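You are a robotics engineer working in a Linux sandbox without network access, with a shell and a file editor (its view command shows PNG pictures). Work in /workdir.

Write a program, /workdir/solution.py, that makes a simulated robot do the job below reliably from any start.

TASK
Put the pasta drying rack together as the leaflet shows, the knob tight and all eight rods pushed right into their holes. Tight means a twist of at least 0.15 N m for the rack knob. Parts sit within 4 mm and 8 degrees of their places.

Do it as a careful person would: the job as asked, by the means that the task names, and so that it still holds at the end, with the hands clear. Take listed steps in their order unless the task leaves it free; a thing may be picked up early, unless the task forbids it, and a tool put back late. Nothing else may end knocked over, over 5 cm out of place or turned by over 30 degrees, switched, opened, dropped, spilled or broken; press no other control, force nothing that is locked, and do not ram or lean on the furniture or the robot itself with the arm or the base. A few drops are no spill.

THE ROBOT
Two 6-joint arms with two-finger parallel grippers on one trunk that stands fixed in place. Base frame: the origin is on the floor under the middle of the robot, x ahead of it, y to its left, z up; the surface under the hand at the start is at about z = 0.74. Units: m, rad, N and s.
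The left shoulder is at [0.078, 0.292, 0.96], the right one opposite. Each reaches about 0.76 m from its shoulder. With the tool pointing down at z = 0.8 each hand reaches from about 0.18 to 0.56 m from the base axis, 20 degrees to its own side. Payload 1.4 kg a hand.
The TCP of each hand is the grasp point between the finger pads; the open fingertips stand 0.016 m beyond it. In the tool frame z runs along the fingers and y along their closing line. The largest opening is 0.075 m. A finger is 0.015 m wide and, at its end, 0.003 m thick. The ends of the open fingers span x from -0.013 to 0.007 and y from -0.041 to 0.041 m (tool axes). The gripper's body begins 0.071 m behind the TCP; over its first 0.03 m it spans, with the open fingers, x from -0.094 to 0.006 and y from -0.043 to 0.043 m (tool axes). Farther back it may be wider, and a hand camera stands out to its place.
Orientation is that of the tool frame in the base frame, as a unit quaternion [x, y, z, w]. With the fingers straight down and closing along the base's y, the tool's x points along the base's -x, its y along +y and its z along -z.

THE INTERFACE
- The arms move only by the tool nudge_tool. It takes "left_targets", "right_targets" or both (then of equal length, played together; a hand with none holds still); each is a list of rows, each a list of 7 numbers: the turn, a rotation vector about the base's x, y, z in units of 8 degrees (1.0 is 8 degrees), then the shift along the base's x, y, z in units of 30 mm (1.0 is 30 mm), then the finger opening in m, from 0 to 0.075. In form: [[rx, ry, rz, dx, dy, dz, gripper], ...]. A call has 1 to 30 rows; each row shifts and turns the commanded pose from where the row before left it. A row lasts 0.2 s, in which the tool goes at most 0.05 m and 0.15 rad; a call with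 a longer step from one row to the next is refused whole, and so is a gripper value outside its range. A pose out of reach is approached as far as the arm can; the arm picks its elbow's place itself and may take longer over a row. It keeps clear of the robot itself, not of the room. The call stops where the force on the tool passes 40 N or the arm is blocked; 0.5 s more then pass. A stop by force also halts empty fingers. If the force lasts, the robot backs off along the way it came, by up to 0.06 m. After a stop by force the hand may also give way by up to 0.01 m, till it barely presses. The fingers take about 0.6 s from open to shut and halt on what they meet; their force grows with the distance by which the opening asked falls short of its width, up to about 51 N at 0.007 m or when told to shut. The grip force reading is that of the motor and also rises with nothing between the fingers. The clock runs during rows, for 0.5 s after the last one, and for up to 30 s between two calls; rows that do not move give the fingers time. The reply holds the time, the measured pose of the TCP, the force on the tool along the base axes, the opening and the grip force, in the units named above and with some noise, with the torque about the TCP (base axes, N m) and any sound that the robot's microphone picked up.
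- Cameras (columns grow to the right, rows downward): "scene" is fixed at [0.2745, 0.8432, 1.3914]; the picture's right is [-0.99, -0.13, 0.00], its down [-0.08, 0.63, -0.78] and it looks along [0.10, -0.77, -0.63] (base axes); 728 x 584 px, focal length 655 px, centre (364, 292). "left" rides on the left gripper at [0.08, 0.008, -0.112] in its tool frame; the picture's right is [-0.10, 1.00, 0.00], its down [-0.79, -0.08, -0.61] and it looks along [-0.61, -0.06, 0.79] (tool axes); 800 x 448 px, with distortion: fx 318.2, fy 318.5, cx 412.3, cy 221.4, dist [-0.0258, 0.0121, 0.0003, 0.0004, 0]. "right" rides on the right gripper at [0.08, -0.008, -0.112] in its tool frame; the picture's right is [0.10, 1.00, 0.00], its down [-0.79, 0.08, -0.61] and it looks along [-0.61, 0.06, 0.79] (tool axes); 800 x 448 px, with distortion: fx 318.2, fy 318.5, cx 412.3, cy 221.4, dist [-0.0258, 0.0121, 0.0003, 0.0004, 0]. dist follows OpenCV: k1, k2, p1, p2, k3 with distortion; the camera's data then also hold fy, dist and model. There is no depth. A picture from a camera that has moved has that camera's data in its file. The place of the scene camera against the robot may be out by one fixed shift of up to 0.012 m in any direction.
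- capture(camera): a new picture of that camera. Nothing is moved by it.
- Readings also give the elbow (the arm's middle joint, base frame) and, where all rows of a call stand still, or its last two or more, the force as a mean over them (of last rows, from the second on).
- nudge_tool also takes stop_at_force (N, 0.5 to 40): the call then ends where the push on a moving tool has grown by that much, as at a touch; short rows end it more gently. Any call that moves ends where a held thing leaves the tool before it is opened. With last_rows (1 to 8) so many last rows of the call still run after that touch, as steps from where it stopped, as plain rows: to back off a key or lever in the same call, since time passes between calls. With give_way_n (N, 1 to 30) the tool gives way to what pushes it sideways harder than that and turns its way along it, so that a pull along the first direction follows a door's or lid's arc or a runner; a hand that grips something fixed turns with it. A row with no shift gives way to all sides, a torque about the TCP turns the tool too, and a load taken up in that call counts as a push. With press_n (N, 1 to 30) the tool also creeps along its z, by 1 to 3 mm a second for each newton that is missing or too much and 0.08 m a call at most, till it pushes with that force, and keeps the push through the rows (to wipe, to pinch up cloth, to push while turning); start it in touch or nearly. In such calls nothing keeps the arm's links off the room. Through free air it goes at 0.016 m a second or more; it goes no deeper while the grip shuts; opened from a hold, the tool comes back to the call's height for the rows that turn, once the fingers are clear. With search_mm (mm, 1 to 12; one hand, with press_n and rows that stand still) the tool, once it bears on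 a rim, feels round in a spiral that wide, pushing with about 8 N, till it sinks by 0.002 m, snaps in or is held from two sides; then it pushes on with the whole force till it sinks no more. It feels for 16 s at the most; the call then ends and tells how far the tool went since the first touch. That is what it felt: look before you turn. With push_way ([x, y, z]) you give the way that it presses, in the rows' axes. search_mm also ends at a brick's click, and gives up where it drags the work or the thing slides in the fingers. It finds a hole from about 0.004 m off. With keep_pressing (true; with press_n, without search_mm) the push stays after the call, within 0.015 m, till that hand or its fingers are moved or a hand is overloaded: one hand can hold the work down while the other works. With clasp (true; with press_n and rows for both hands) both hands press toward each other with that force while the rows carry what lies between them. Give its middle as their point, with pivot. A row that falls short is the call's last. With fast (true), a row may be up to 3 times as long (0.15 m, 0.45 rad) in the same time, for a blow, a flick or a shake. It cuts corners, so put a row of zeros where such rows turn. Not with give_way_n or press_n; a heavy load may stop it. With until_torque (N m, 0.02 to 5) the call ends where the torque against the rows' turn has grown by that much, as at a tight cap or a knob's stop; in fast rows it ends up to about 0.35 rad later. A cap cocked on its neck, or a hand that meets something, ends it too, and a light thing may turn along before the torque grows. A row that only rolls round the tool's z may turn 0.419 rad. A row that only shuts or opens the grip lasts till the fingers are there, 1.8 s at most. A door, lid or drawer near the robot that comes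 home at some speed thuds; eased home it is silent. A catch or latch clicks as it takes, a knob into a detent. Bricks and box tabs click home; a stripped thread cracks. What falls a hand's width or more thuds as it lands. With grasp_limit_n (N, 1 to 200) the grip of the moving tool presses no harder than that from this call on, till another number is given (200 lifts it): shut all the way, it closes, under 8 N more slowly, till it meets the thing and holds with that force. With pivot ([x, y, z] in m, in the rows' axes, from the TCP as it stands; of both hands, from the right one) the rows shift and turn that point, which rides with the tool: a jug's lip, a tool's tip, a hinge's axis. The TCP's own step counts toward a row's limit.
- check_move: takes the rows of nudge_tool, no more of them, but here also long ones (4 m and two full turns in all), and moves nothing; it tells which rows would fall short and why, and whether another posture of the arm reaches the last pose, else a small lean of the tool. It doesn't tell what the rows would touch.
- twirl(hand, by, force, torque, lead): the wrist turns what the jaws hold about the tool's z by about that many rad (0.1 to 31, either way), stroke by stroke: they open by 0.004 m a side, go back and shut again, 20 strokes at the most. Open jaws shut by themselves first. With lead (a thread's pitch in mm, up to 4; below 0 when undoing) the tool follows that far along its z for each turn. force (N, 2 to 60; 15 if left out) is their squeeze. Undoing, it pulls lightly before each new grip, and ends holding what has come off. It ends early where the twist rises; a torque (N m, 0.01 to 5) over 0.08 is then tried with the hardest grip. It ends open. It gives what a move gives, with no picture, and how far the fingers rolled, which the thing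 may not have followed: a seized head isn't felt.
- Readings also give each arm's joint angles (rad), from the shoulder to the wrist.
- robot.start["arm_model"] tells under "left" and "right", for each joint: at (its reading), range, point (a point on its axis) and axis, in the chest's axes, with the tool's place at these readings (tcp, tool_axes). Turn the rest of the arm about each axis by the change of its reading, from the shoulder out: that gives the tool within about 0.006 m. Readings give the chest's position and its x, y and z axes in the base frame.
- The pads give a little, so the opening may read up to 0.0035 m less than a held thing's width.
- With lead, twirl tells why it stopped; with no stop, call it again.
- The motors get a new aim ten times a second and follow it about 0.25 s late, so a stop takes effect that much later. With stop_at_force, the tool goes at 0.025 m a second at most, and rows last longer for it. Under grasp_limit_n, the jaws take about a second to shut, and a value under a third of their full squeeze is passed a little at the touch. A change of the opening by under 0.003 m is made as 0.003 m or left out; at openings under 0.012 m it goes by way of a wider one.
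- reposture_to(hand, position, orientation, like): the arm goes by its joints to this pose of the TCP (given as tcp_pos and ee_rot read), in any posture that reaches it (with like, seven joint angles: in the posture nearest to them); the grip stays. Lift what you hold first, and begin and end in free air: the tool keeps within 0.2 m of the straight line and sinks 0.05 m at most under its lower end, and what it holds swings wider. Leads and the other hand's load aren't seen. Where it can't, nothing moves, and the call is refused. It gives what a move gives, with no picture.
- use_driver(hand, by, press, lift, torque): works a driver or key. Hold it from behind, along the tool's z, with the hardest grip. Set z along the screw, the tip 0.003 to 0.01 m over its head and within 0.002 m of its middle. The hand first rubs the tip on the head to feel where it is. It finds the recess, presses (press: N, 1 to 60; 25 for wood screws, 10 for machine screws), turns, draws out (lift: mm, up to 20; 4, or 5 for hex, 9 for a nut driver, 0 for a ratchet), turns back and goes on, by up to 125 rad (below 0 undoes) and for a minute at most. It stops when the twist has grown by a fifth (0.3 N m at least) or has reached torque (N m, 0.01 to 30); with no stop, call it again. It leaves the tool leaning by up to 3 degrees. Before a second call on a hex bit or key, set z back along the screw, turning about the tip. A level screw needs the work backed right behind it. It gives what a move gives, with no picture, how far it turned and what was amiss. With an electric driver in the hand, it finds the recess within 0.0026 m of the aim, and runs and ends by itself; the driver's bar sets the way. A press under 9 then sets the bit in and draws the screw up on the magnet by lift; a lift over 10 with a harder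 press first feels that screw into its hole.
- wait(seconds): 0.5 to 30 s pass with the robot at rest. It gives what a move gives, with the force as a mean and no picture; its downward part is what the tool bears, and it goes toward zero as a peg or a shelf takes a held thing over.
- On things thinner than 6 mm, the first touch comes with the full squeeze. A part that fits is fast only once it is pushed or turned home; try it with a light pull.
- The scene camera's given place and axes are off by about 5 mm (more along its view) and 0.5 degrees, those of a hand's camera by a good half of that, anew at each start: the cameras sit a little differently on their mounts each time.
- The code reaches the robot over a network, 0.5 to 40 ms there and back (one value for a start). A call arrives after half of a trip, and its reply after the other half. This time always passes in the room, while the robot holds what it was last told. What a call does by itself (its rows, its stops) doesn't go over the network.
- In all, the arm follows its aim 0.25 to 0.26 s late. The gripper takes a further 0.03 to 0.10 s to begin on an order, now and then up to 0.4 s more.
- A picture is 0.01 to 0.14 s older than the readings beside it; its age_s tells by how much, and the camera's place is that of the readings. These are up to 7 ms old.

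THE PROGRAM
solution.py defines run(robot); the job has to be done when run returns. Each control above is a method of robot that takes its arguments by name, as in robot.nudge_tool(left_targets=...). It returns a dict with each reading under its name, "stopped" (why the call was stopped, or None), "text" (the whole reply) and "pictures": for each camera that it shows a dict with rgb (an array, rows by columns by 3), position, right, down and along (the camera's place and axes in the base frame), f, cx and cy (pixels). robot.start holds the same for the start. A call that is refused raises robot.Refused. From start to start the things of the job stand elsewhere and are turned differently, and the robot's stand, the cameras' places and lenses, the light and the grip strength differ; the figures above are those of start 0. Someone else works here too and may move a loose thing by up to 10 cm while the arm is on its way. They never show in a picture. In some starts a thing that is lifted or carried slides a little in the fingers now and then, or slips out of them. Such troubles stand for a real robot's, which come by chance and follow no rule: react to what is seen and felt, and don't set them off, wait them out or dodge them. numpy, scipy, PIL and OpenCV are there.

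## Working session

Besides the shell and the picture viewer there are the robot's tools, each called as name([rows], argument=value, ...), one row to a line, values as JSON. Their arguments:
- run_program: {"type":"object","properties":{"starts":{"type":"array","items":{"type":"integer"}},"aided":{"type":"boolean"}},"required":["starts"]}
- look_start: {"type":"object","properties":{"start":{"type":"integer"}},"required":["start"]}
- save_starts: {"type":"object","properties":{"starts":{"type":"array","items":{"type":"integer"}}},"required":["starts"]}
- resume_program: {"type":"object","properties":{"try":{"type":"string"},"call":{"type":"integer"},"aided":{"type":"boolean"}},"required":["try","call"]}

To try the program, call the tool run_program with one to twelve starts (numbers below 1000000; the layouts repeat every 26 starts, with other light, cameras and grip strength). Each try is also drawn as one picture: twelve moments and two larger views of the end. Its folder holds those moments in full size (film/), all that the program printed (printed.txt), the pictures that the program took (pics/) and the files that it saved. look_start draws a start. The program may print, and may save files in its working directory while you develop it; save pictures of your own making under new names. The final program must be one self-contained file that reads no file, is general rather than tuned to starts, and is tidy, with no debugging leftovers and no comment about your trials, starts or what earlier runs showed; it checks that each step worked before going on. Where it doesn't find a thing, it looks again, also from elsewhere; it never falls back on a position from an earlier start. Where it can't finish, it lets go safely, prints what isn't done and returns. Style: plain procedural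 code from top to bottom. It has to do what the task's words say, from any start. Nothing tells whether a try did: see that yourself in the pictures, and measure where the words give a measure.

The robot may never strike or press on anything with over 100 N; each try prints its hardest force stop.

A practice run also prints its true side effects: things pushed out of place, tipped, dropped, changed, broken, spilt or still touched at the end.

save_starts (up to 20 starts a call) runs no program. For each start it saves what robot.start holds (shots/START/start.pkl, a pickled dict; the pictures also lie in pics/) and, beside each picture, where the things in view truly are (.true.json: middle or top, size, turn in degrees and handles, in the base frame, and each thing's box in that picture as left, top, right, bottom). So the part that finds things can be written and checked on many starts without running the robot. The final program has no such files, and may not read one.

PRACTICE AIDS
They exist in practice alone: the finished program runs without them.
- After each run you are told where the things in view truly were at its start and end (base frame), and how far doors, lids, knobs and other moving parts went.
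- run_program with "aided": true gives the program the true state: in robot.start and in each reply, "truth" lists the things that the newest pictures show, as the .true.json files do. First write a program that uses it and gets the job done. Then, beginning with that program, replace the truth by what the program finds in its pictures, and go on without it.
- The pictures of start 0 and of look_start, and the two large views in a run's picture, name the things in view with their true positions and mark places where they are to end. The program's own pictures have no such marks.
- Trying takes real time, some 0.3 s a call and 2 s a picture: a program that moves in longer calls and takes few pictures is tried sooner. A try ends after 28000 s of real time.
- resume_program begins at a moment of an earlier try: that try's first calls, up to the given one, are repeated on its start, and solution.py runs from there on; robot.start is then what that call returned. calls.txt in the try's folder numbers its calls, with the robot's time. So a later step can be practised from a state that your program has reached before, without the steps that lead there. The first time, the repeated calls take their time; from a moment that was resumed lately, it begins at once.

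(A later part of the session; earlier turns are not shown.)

View /workdir/tmp/m0.png

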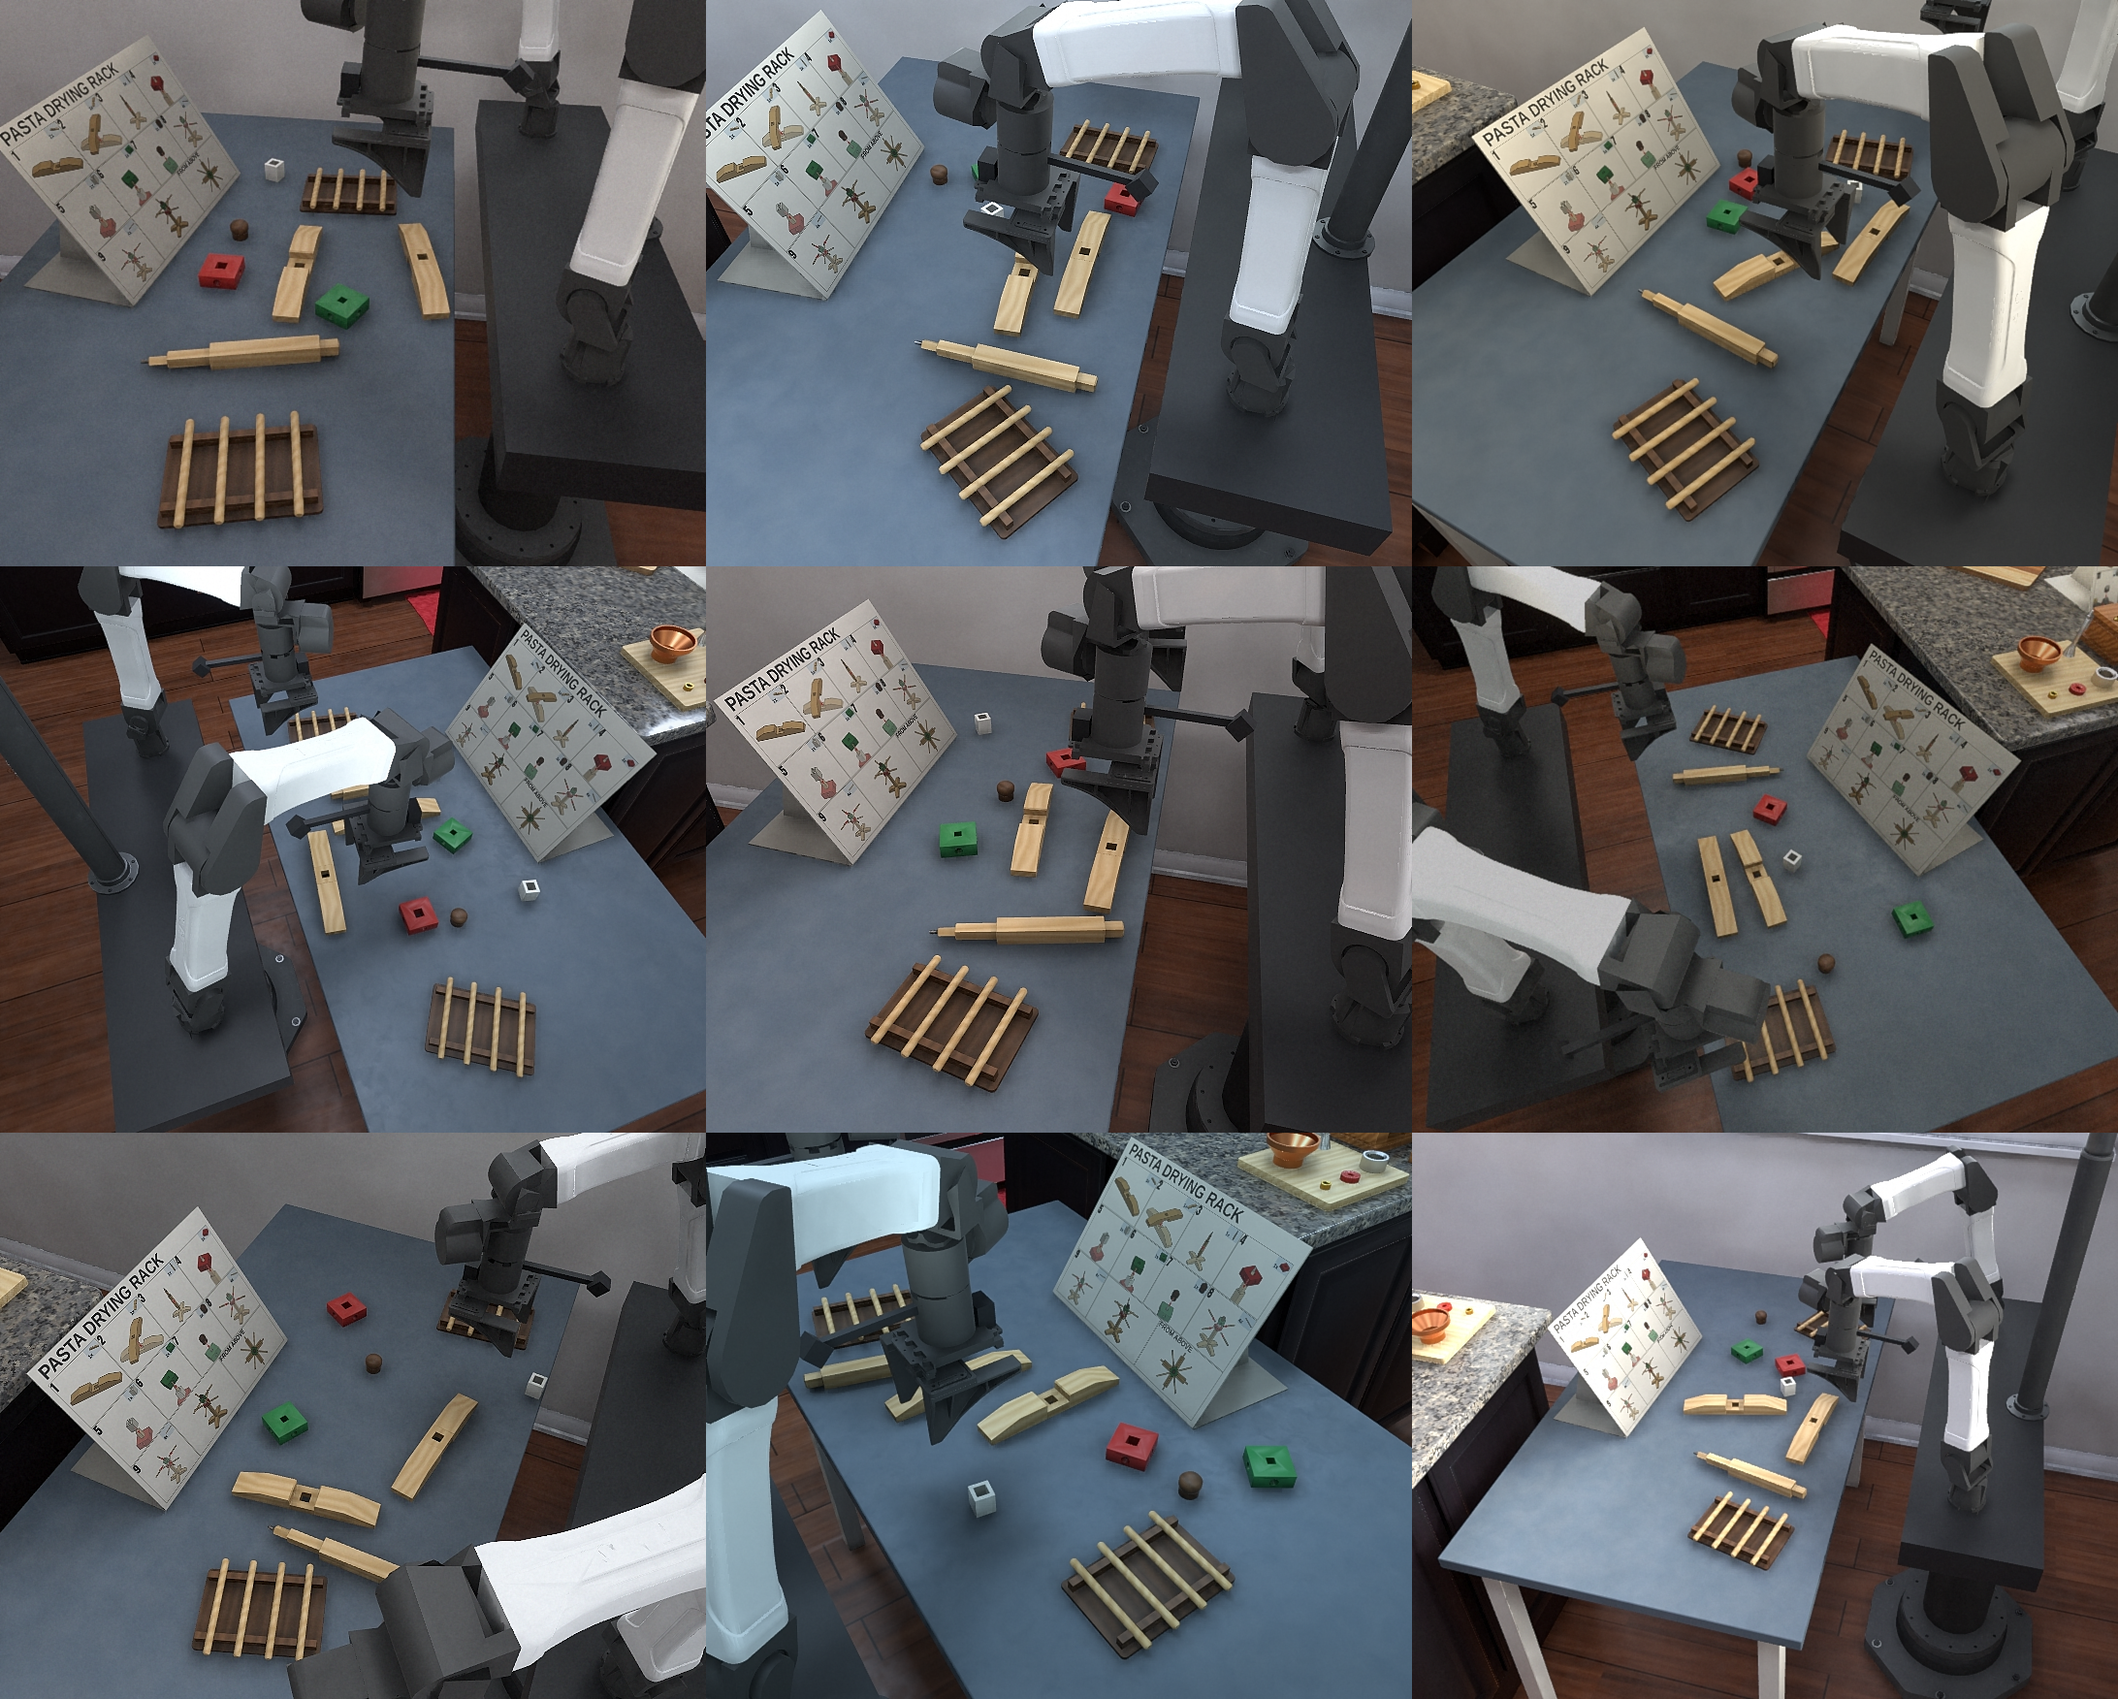

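View /workdir/tmp/m1.png

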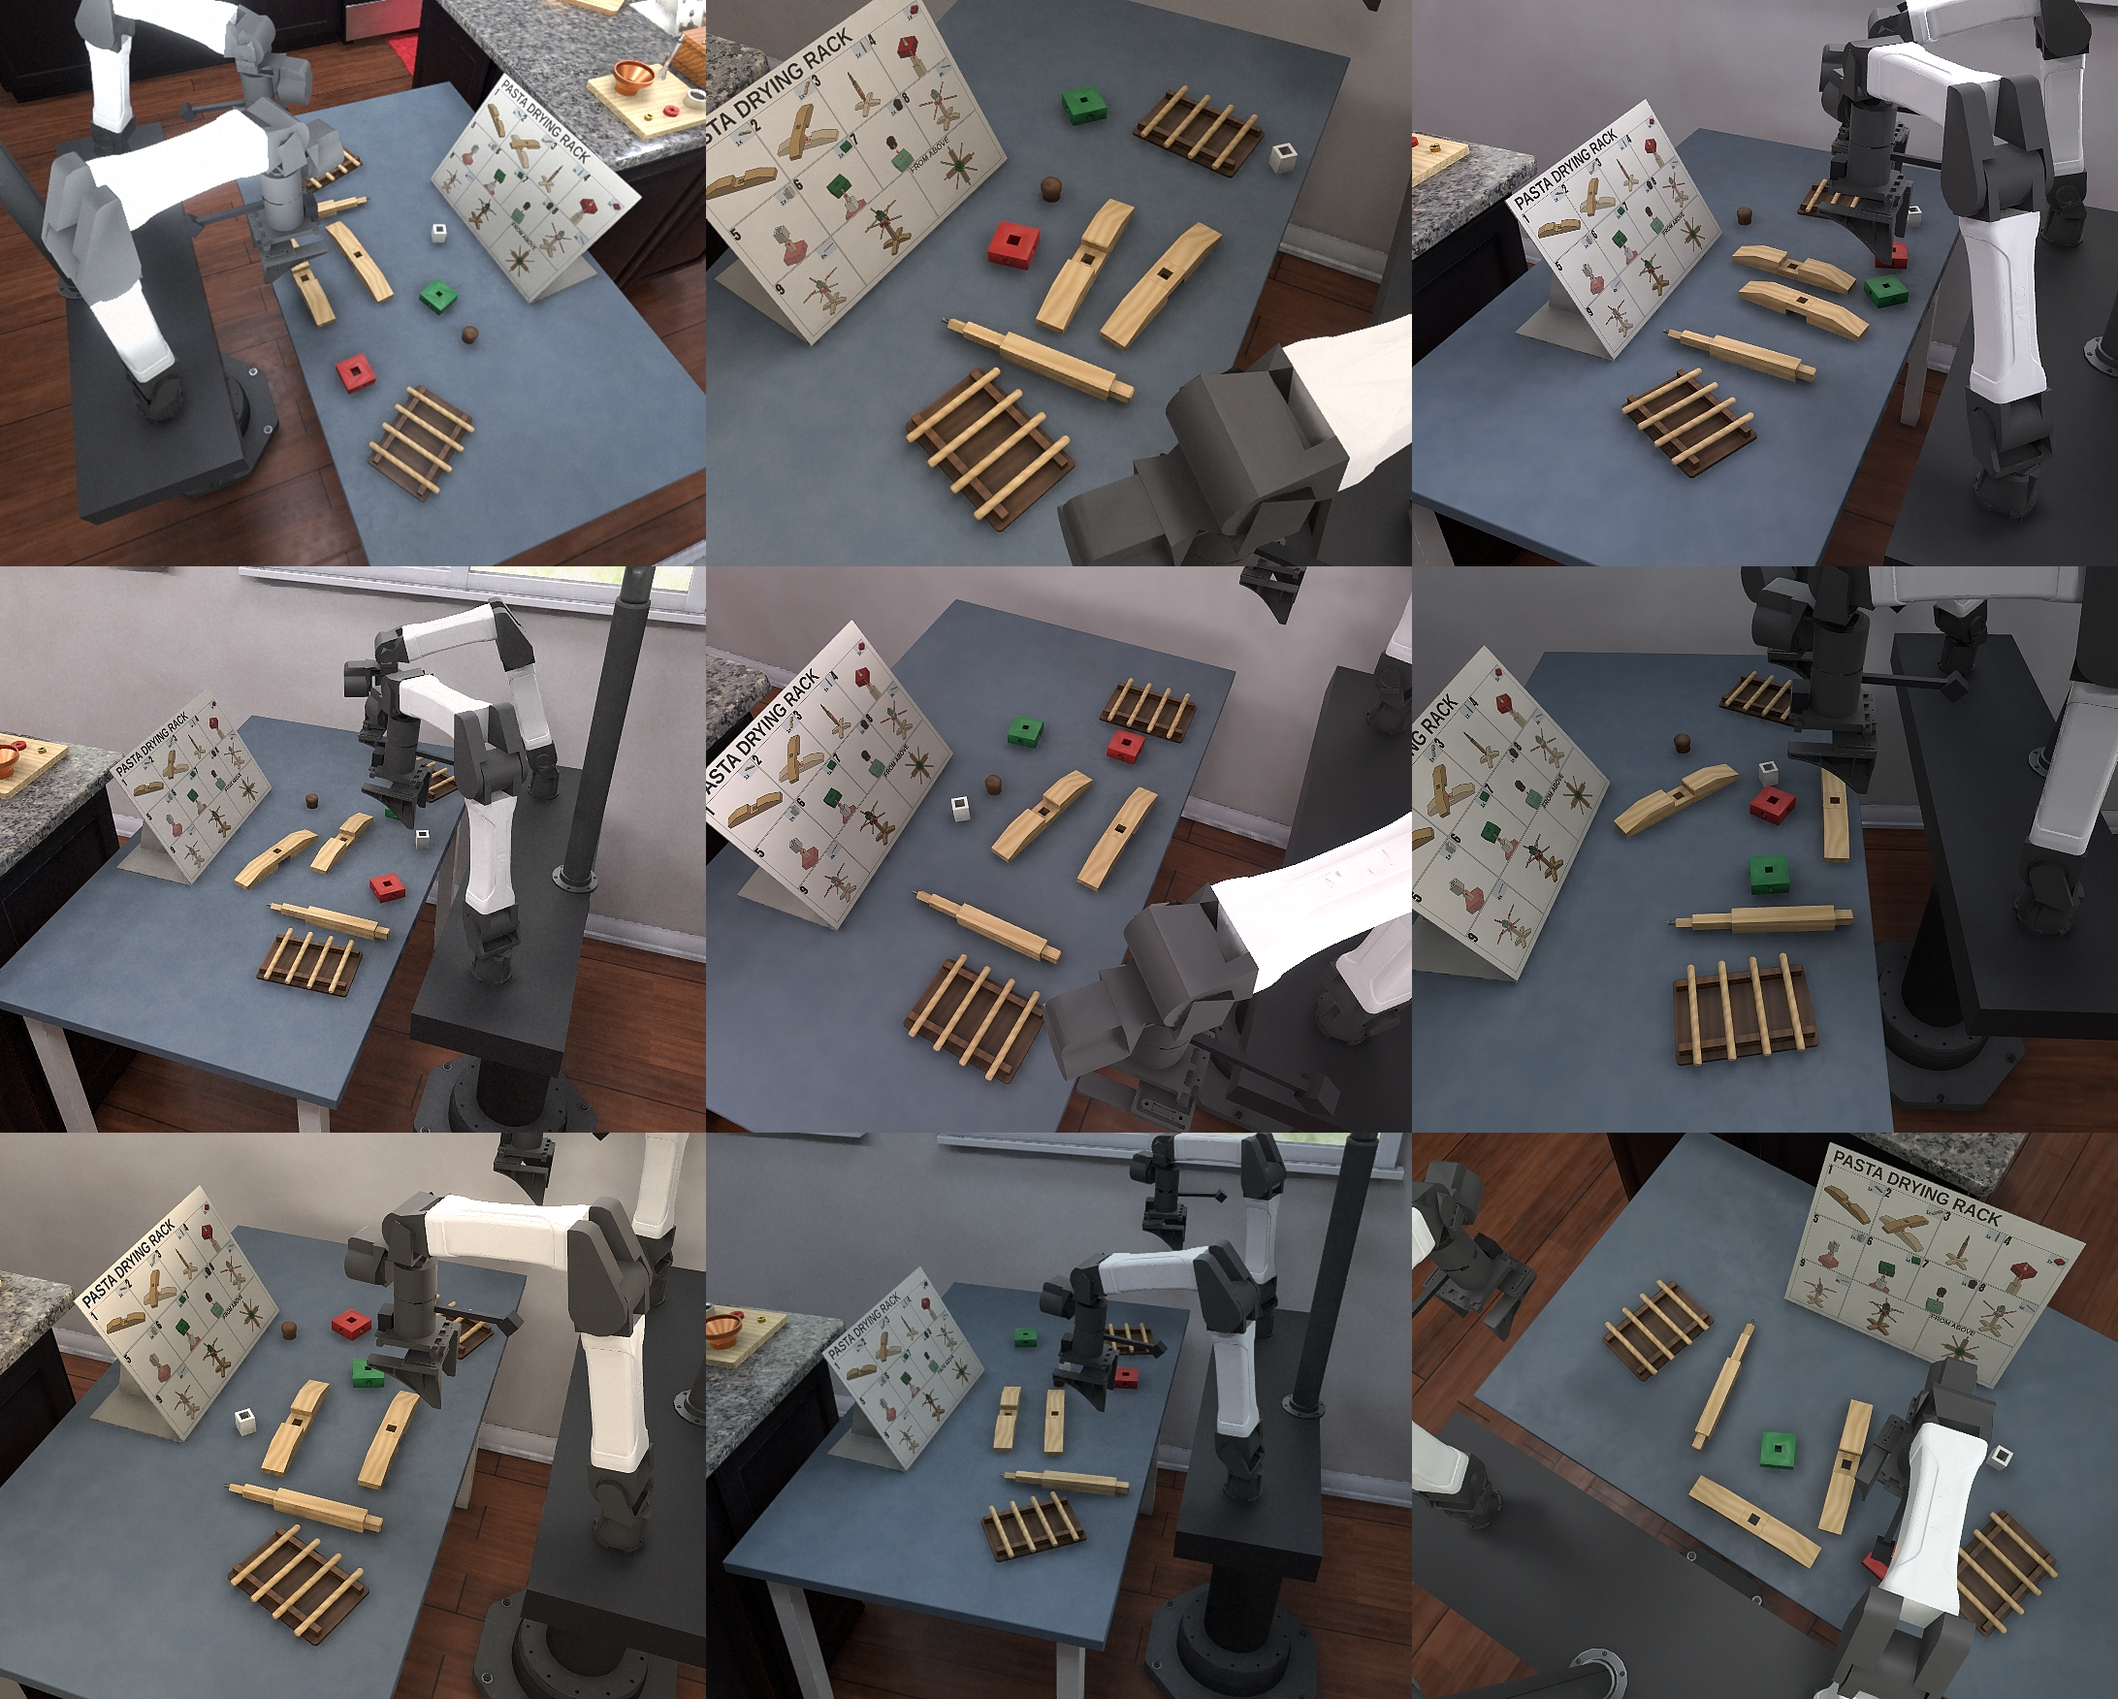

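View /workdir/tmp/m2.png

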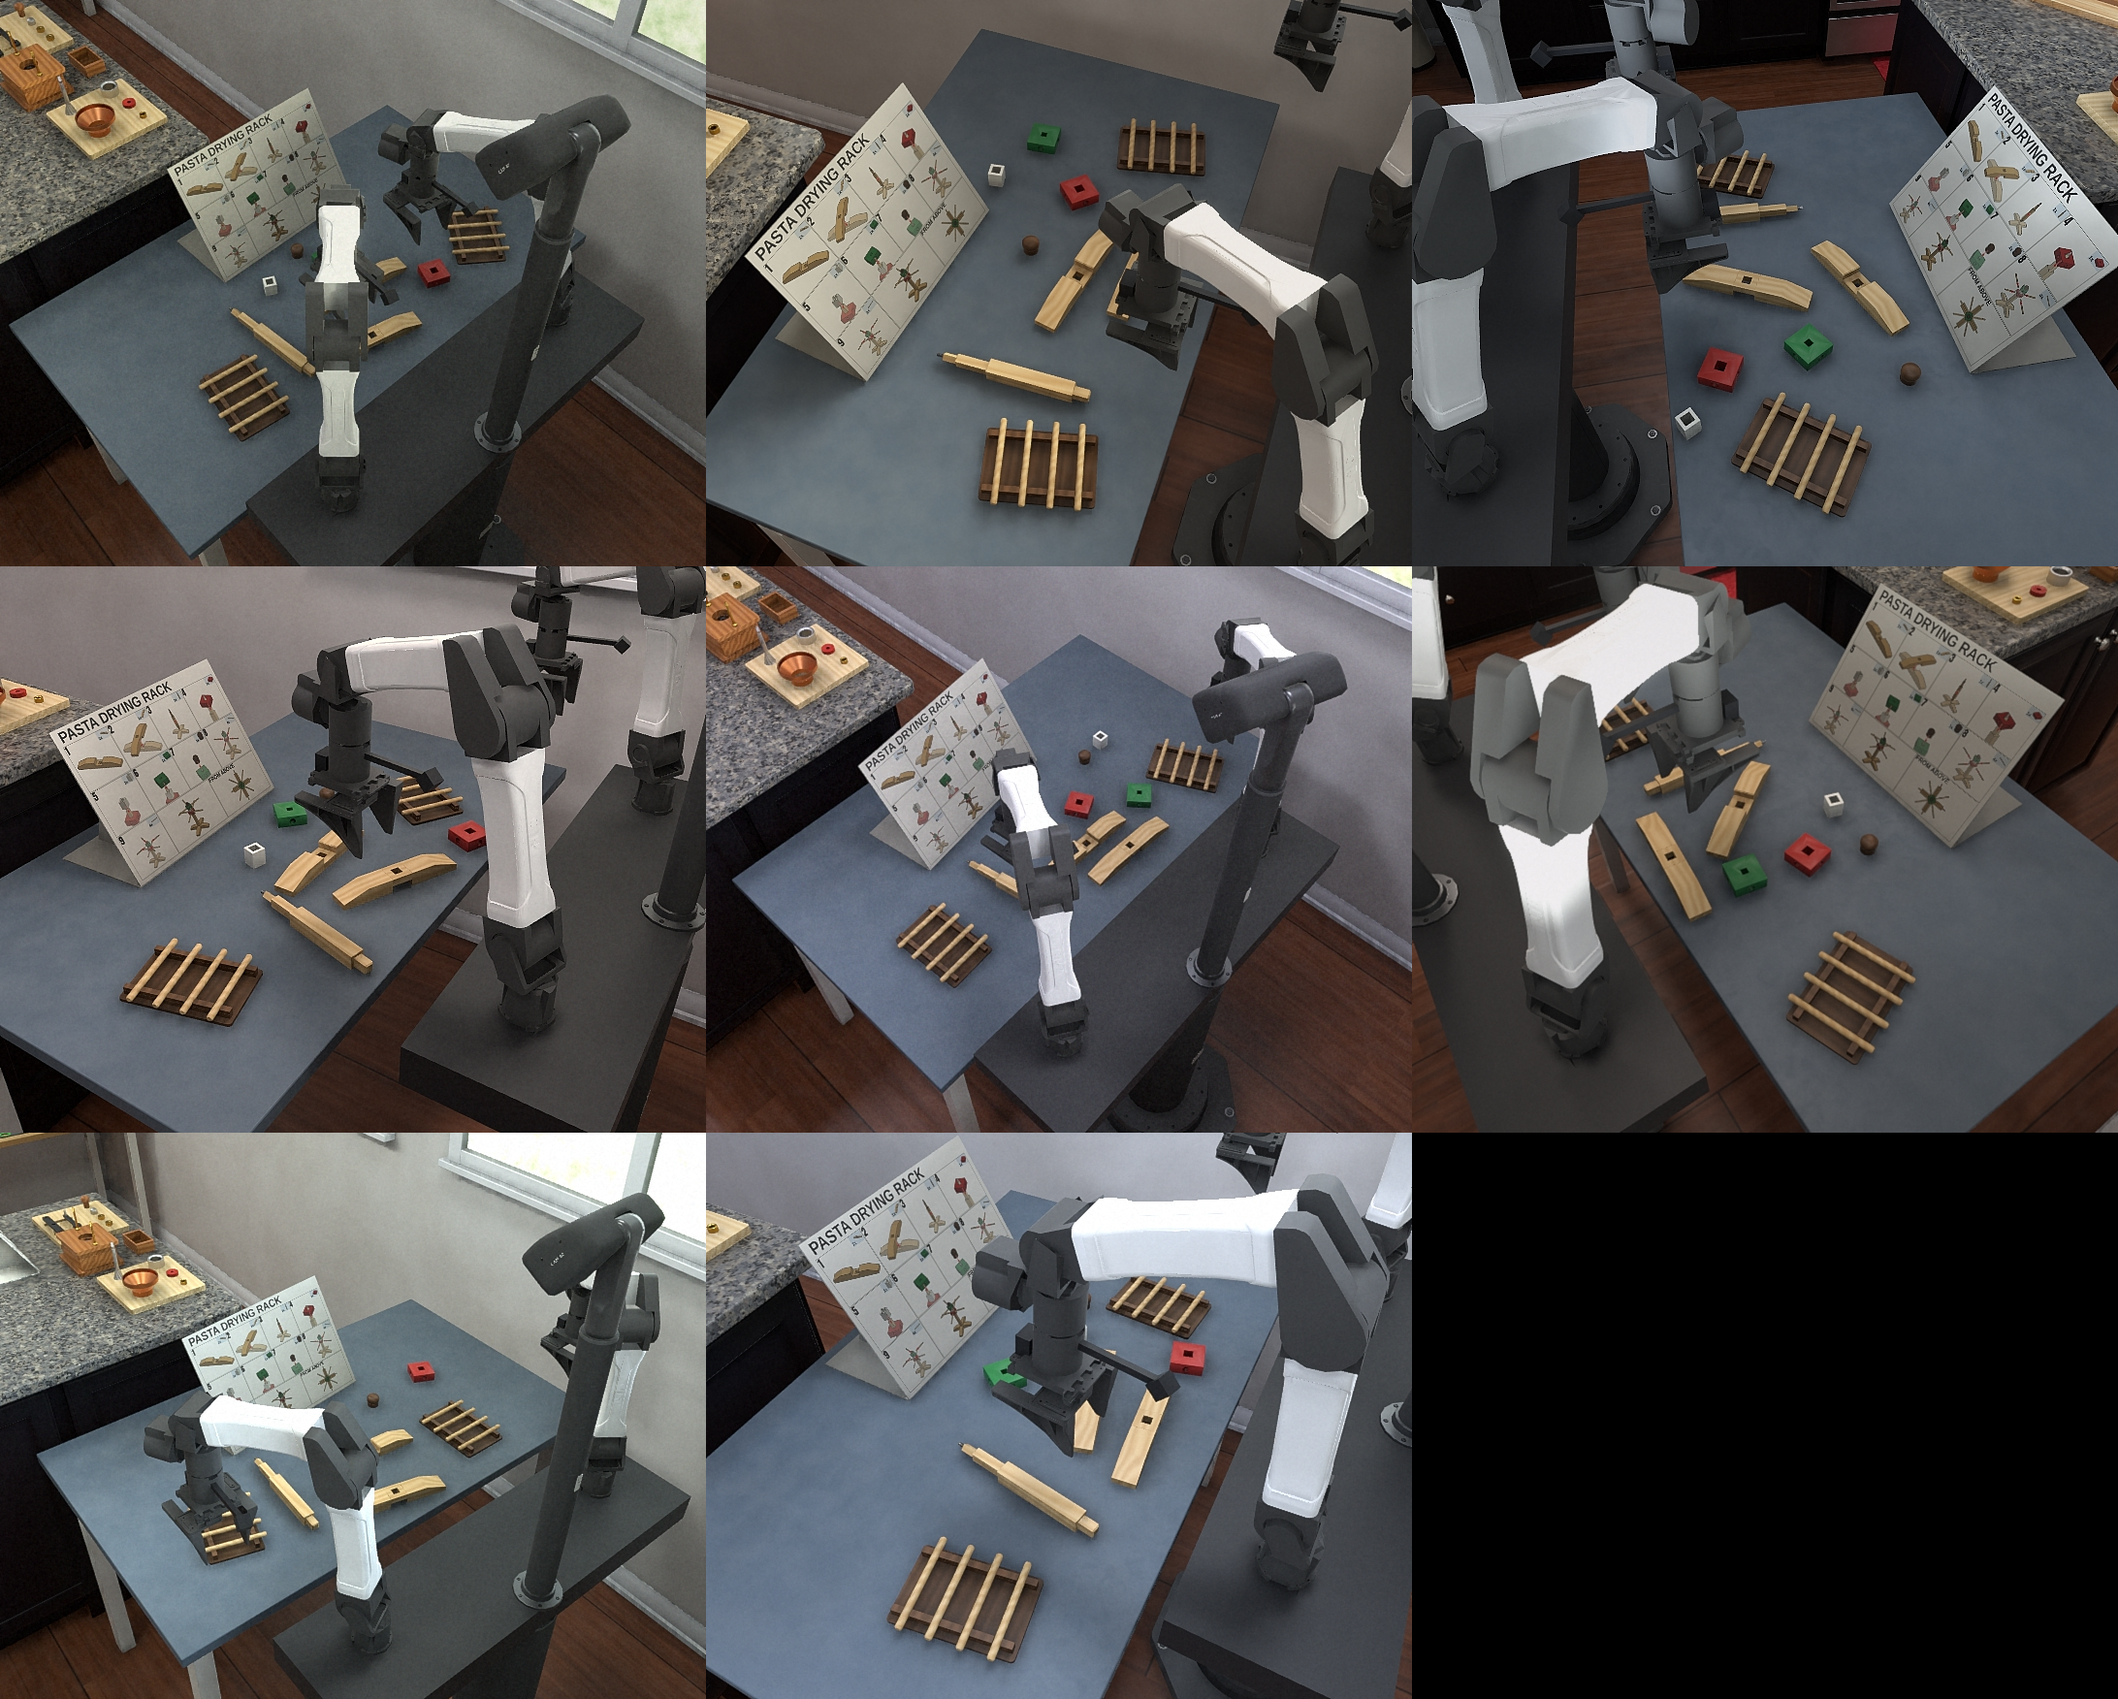

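```bash
cd /workdir; cat > solution.py <<'EOF'
import numpy as np, pickle, json
from scipy.spatial.transform import Rotation as Rot
from PIL import Image
DOWN=np.diag([-1.,1,-1])
def run(robot):
    st=robot.start
    print([k for k in st]); print(st.get('truth'))
    cmd={h:[np.array(st[h+'_tcp_pos']),Rot.from_quat(st[h+'_ee_rot']).as_matrix()] for h in('left','right')}
    log=[]
    def go(h,p,R,g=0.075):
        p0,R0=cmd[h]
        rv=Rot.from_matrix(R@R0.T).as_rotvec(); d=np.array(p)-p0
        n=int(max(np.linalg.norm(d)/0.04,np.linalg.norm(rv)/0.13))+1
        rows=[list(rv/n/np.radians(8))+list(d/n/0.03)+[g]]*n+[[0]*6+[g]]*2
        r=robot.nudge_tool(**{h+'_targets':rows})
        cmd[h]=[np.array(p),R]
        print('go',h,np.round(p,4),r[h+'_tcp_pos'],np.round(np.degrees(Rot.from_matrix(Rot.from_quat(r[h+'_ee_rot']).as_matrix()@R.T).as_rotvec()),2),r['stopped'],list(r['pictures']),r['t'])
        return r
    def rz(a): return Rot.from_euler('z',a,degrees=True).as_matrix()
    def ry(a): return Rot.from_euler('y',a,degrees=True).as_matrix()
    def cap(c):
        r=robot.capture(camera=c); log.append(r); return r
    r=go('left',[0.45,0.12,1.0],ry(-20)@DOWN); print(r['text'])
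    r=cap('left'); print(r['text']); print(r.get('truth'))
    go('left',[0.58,0.08,1.0],ry(-10)@DOWN); cap('left')
    go('left',[0.58,-0.05,1.0],ry(-10)@DOWN); cap('left')
    go('left',[0.57,0.03,0.92],ry(-10)@DOWN); cap('left')
    go('left',[0.53,0.059,0.80],DOWN); cap('left')
    go('left',[0.43,0.03,0.81],DOWN); cap('left')
    go('left',[0.34,0.117,0.80],DOWN); cap('left')
    go('left',[0.36,0.21,0.80],DOWN); cap('left')
    go('left',[0.55,0.25,0.80],DOWN); cap('left')
    go('left',[0.49,0.236,0.86],rz(90)@DOWN); cap('left')
    go('left',[0.44,0.41,0.81],DOWN); cap('left')
    go('right',[0.53,-0.266,0.80],DOWN); cap('right')
    go('right',[0.545,-0.055,0.82],DOWN); cap('right')
    go('right',[0.25,0.0,0.82],DOWN); cap('right')
    cap('scene')
    pickle.dump(log,open('log.pkl','wb'))
    print(robot.check_move(right_targets=[[0,0,0,20,0,0,0.075]]))
EOF
```

```text
(no output)
```

run_program(starts=[0], aided=true)

```text
start 0: the program ran to its end; ended at 28 s after 30 calls; force stops 0; side effects: none; picture: runs/003_start0/film.png
truly, at the start (base frame, m): lower foot bar middle [0.451, 0.032, 0.754], turned -89.0 degrees; upper foot bar middle [0.254, -0.001, 0.754], turned 103.0 degrees; rack post middle [0.493, 0.236, 0.753], turned -76.0 degrees; red hub middle [0.571, 0.059, 0.752], turned -180.0 degrees; white spacer middle [0.557, -0.266, 0.757], turned 160.0 degrees; green hub middle [0.369, 0.117, 0.752], turned 152.0 degrees; drying rod middle [0.384, 0.4, 0.759], turned -77.0 degrees; drying rod middle [0.425, 0.41, 0.759], turned -77.0 degrees; drying rod middle [0.466, 0.42, 0.759], turned -77.0 degrees; drying rod middle [0.507, 0.429, 0.759], turned -77.0 degrees; drying rod middle [0.336, -0.217, 0.759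], turned -86.0 degrees; drying rod middle [0.378, -0.214, 0.759], turned -86.0 degrees; drying rod middle [0.421, -0.211, 0.759], turned -86.0 degrees; drying rod middle [0.463, -0.209, 0.759], turned -86.0 degrees; rack knob middle [0.573, -0.055, 0.756], turned -94.0 degrees; rod rest middle [0.4, -0.213, 0.75], turned -86.0 degrees
truly, at the end (base frame, m): lower foot bar middle [0.451, 0.032, 0.754], turned -89.0 degrees; upper foot bar middle [0.254, -0.001, 0.754], turned 103.0 degrees; rack post middle [0.493, 0.236, 0.753], turned -76.0 degrees; red hub middle [0.571, 0.059, 0.752], turned -180.0 degrees; white spacer middle [0.557, -0.266, 0.757], turned 160.0 degrees; green hub middle [0.369, 0.117, 0.752], turned 152.0 degrees; drying rod middle [0.384, 0.4, 0.759], turned -77.0 degrees; drying rod middle [0.425, 0.41, 0.759], turned -77.0 degrees; drying rod middle [0.466, 0.42, 0.759], turned -77.0 degrees; drying rod middle [0.507, 0.429, 0.759], turned -77.0 degrees; drying rod middle [0.336, -0.217, 0.759], turned -86.0 degrees; drying rod middle [0.378, -0.214, 0.759], turned -86.0 degrees; drying rod middle [0.421, -0.211, 0.759], turned -86.0 degrees; drying rod middle [0.463, -0.209, 0.759], turned -86.0 degrees; rack knob middle [0.573, -0.055, 0.756], turned -94.0 degrees; rod rest middle [0.4, -0.213, 0.75], turned -86.0 degrees
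 clear posture reaches the last pose from here)', 'right hand would fall short': 'row 1 (row 1: joint 4 at its end (1 is at the shoulder); short by 0.317 m and 0.0 rad; no clear posture reaches the last pose from here)', 'truth': [{'name': 'lower foot bar', 'centre': [0.451, 0.032, 0.754], 'size': [0.24, 0.04, 0.028], 'yaw': -89.0, 'tilt': 0, 'foot_top_z': [0.74, 0.768]}, {'name': 'upper foot bar', 'centre': [0.254, -0.001, 0.754], 'size': [0.24, 0.04, 0.028], 'yaw': 103.0, 'tilt': 0, 'foot_top_z': [0.74, 0.768]}, {'name': 'rack post', 'centre': [0.493, 0.236, 0.753], 'size': [0.026, 0.026, 0.27], 'yaw': -76.0, 'tilt': 90, 'foot_top_z': [0.74, 0.766]}, {'name': 'red hub', 'centre': [0.571, 0.059, 0.752], 'size': [0.059, 0.059, 0.024], 'yaw': -180.0, 'tilt': 0, 'foot_top_z': [0.74, 0.764]}, {'name': 'white spacer', 'centre': [0.557, -0.266, 0.757], 'size': [0.028, 0.028, 0.034], 'yaw': 160.0, 'tilt': 0, 'foot_top_z': [0.74, 0.774]}, {'name': 'green hub', 'centre': [0.369, 0.117, 0.752], 'size': [0.059, 0.059, 0.024], 'yaw': 152.0, 'tilt': 0, 'foot_top_z': [0.74, 0.764]}, {'name': 'drying rod', 'centre': [0.384, 0.4, 0.759], 'size': [0.14, 0.01, 0.01], 'yaw': -77.0, 'tilt': 5, 'foot_top_z': [0.754, 0.764]}, {'name': 'drying rod', 'centre': [0.425, 0.41, 0.759], 'size': [0.14, 0.01, 0.01], 'yaw': -77.0, 'tilt': 5, 'foot_top_z': [0.754, 0.764]}, {'name': 'drying rod', 'centre': [0.466, 0.42, 0.759], 'size': [0.14, 0.01, 0.01], 'yaw': -77.0, 'tilt': 5, 'foot_top_z': [0.754, 0.764]}, {'name': 'drying rod', 'centre': [0.507, 0.429, 0.759], 'size': [0.14, 0.01, 0.01], 'yaw': -77.0, 'tilt': 5, 'foot_top_z': [0.754, 0.764]}, {'name': 'drying rod', 'centre': [0.336, -0.217, 0.759], 'size': [0.14, 0.01, 0.01], 'yaw': -86.0, 'tilt': 5, 'foot_top_z': [0.754, 0.764]}, {'name': 'drying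 rod', 'centre': [0.378, -0.214, 0.759], 'size': [0.14, 0.01, 0.01], 'yaw': -86.0, 'tilt': 5, 'foot_top_z': [0.754, 0.764]}, {'name': 'drying rod', 'centre': [0.421, -0.211, 0.759], 'size': [0.14, 0.01, 0.01], 'yaw': -86.0, 'tilt': 5, 'foot_top_z': [0.754, 0.764]}, {'name': 'drying rod', 'centre': [0.463, -0.209, 0.759], 'size': [0.14, 0.01, 0.01], 'yaw': -86.0, 'tilt': 5, 'foot_top_z': [0.754, 0.764]}, {'name': 'rack knob', 'centre': [0.573, -0.055, 0.756], 'size': [0.032, 0.031, 0.032], 'yaw': -94.0, 'tilt': 0, 'foot_top_z': [0.74, 0.772]}, {'name': 'rod rest', 'centre': [0.4, -0.213, 0.75], 'size': [0.12, 0.18, 0.02], 'yaw': -86.0, 'tilt': 0, 'foot_top_z': [0.74, 0.76]}], 'pictures': {}}
```

```bash
cd /workdir; ls runs runs/003_start0 runs/003_start0/*/; cut -c1-420 runs/003_start0/printed.txt; head -20 runs/003_start0/calls.txt | cut -c1-200
```

```text
runs:
003_start0

runs/003_start0:
calls.txt
film
film.png
log.pkl
pics
printed.txt
solution.py

runs/003_start0/film/:
00_0s.png
01_5s.png
02_5s.png
03_11s.png
04_11s.png
05_18s.png
06_18s.png
07_24s.png
08_24s.png
09_28s.png
10_28s.png
11_28s.png

runs/003_start0/pics/:
000_left.json
000_left.png
000_right.json
000_right.png
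000_scene.json
000_scene.png
002_left.json
002_left.png
004_left.json
004_left.png
006_left.json
006_left.png
009_left.json
009_left.png
011_left.json
011_left.png
013_left.json
013_left.png
016_left.json
016_left.png
018_left.json
018_left.png
020_left.json
020_left.png
023_left.json
023_left.png
025_left.json
025_left.png
028_right.json
028_right.png
030_right.json
030_right.png
032_right.json
032_right.png
033_scene.json
033_scene.png
['stopped', 'text', 't', 'left_tcp_pos', 'left_ee_rot', 'left_wrist_force', 'left_moment', 'left_grip_width', 'left_gripper_force', 'left_joint angles', 'left_elbow', 'right_tcp_pos', 'right_ee_rot', 'right_wrist_force', 'right_moment', 'right_grip_width', 'right_gripper_force', 'right_joint angles', 'right_elbow', 'chest position', 'chest axes', 'truth', 'pictures', 'arm_model']
[{'name': 'lower foot bar', 'centre': [0.451, 0.032, 0.754], 'size': [0.24, 0.04, 0.028], 'yaw': -89.0, 'tilt': 0, 'foot_top_z': [0.74, 0.768]}, {'name': 'upper foot bar', 'centre': [0.254, -0.001, 0.754], 'size': [0.24, 0.04, 0.028], 'yaw': 103.0, 'tilt': 0, 'foot_top_z': [0.74, 0.768]}, {'name': 'rack post', 'centre': [0.493, 0.236, 0.753], 'size': [0.026, 0.026, 0.27], 'yaw': -76.0, 'tilt': 90, 'foot_top_z': [0.74
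go left [0.45 0.12 1.  ] [0.4478, 0.1194, 1.0032] [-0.27  0.42  0.19] None [] 2.0
t: 2.0
left_tcp_pos: [0.4478, 0.1194, 1.0032]
left_ee_rot: [-0.002, 0.985, -0.002, 0.17]
left_wrist_force: [-2.5, 1.3, -2.5]
left_mean force: [-4.04, 2.38, -2.23]
left_moment: [0.02, 0.02, 0.02]
left_grip_width: 0.075
left_gripper_force: 0.1
left_joint angles: [0.449, 0.494, 0.0, 1.107, 1.23, 1.712, 0.429]
left_elbow: [0.191, 0.237, 1.192]
right_tcp_pos: [0.2959, -0.4044, 0.9616]
right_ee_rot: [0.0, 1.0, -0.003, -0.004]
right_wrist_force: [-0.3, 1.0, -0.1]
right_mean force: [-0.12, 0.35, 0.36]
right_moment: [0.02, -0.01, 0.0]
right_grip_width: 0.075
right_gripper_force: 0.1
right_joint angles: [-0.353, 0.108, 0.0, 1.785, 1.251, 1.578, -0.353]
right_elbow: [0.106, -0.3171, 1.2221]
left joints allow a turn about the tool's z of: [2.618, -1.571]
chest position: [-0.0001, -0.0, 0.9601]
chest axes: [[1.0, 0.0, 0.0], [0.0, 1.0, 0.0], [0.0, 0.0, 1.0]]
taken
[{'name': 'lower foot bar', 'centre': [0.451, 0.032, 0.754], 'size': [0.24, 0.04, 0.028], 'yaw': -89.0, 'tilt': 0, 'foot_top_z': [0.74, 0.768]}, {'name': 'upper foot bar', 'centre': [0.254, -0.001, 0.754], 'size': [0.24, 0.04, 0.028], 'yaw': 103.0, 'tilt': 0, 'foot_top_z': [0.74, 0.768]}, {'name': 'rack post', 'centre': [0.493, 0.236, 0.753], 'size': [0.026, 0.026, 0.27], 'yaw': -76.0, 'tilt': 90, 'foot_top_z': [0.74
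go left [0.58 0.08 1.  ] [0.4905, 0.1066, 0.9944] [ 0.34 -5.74  0.03] None [] 3.0
go left [ 0.58 -0.05  1.  ] [0.4892, 0.0998, 0.9803] [ 1.14 -4.14  0.1 ] None [] 3.8
go left [0.57 0.03 0.92] [0.4824, 0.177, 0.924] [-0.37 -9.    0.31] None [] 5.3
go left [0.53  0.059 0.8  ] [0.4422, 0.2052, 0.8019] [ 0.11 -7.68 -0.11] None [] 7.1
go left [0.43 0.03 0.81] [0.341, 0.1756, 0.8055] [-0.34 -6.65 -0.11] None [] 8.7
go left [0.34  0.117 0.8  ] [0.2517, 0.2638, 0.7973] [ 0.23 -7.    0.11] None [] 10.5
go left [0.36 0.21 0.8 ] [0.2697, 0.3573, 0.7983] [ 0.23 -7.34  0.34] None [] 12.1
go left [0.55 0.25 0.8 ] [0.4594, 0.3992, 0.7995] [ 0.11 -7.45  0.  ] None [] 14.1
go left [0.49  0.236 0.86 ] [0.4041, 0.3811, 0.8549] [ 6.81 -0.16 -0.49] None [] 17.7
go left [0.44 0.41 0.81] [0.3526, 0.5559, 0.8104] [ 0.11 -7.34  0.  ] None [] 21.3
go right [ 0.53  -0.266  0.8  ] [0.532, -0.2673, 0.8024] [-0.11 -0.57 -0.11] None [] 23.9
go right [ 0.545 -0.055  0.82 ] [0.5415, -0.1909, 0.8129] [ 0.46 -2.29  0.  ] None [] 25.1
go right [0.25 0.   0.82] [0.2383, -0.1377, 0.8057] [0.11 0.46 0.  ] None [] 27.8
{'stopped': None, 'text': 'right hand would fall short: row 1 (row 1: joint 4 at its end (1 is at the shoulder); short by 0.317 m and 0.0 rad; no clear posture reaches the last pose from here)', 'right hand would fall short': 'row 1 (row 1: joint 4 at its end (1 is at the shoulder); short by 0.317 m and 0.0 rad; no clear posture reaches the last pose from here)', 'truth': [{'name': 'lower foot bar', 'centre': [0.451,
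1 2.0 s nudge_tool
2 2.0 s capture
3 3.0 s nudge_tool
4 3.0 s capture
5 3.8 s nudge_tool
6 3.8 s capture
7 5.3 s nudge_tool
8 5.4 s capture
9 7.1 s nudge_tool
10 7.2 s capture
11 8.7 s nudge_tool
12 8.8 s capture
13 10.5 s nudge_tool
14 10.5 s capture
15 12.1 s nudge_tool
16 12.1 s capture
17 14.1 s nudge_tool
18 14.1 s capture
19 17.7 s nudge_tool
20 17.7 s capture
```

```bash
cd /workdir; cat > mont.py <<'EOF'
import sys
from PIL import Image, ImageDraw
# mont.py out cols scale files...
out,cols,sc=sys.argv[1],int(sys.argv[2]),float(sys.argv[3])
ims=[(f,Image.open(f).convert('RGB')) for f in sys.argv[4:]]
w=int(max(i.width for f,i in ims)*sc);h=int(max(i.height for f,i in ims)*sc)
W=Image.new('RGB',(w*cols,h*((len(ims)+cols-1)//cols)))
for k,(f,i) in enumerate(ims):
    i=i.resize((int(i.width*sc),int(i.height*sc)),Image.LANCZOS)
    ImageDraw.Draw(i).text((2,2),f.split('/')[-1],fill=(255,255,0))
    W.paste(i,((k%cols)*w,(k//cols)*h))
W.save(out)
EOF
cd runs/003_start0/pics; python3 /workdir/mont.py /workdir/tmp/a.png 2 1 004_left.png 009_left.png 011_left.png 013_left.png 016_left.png 020_left.png 028_right.png 030_right.png; python3 -c "
import pickle
L=pickle.load(open('../log.pkl','rb'))
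print(L[0].keys(), L[0]['pictures']['left'].keys())
"
```

```text
dict_keys(['stopped', 'text', 'taken', 'truth', 'pictures']) dict_keys(['position', 'right', 'down', 'along', 'f', 'cx', 'cy', 'fy', 'dist', 'model', 'age_s', 'rgb'])
```

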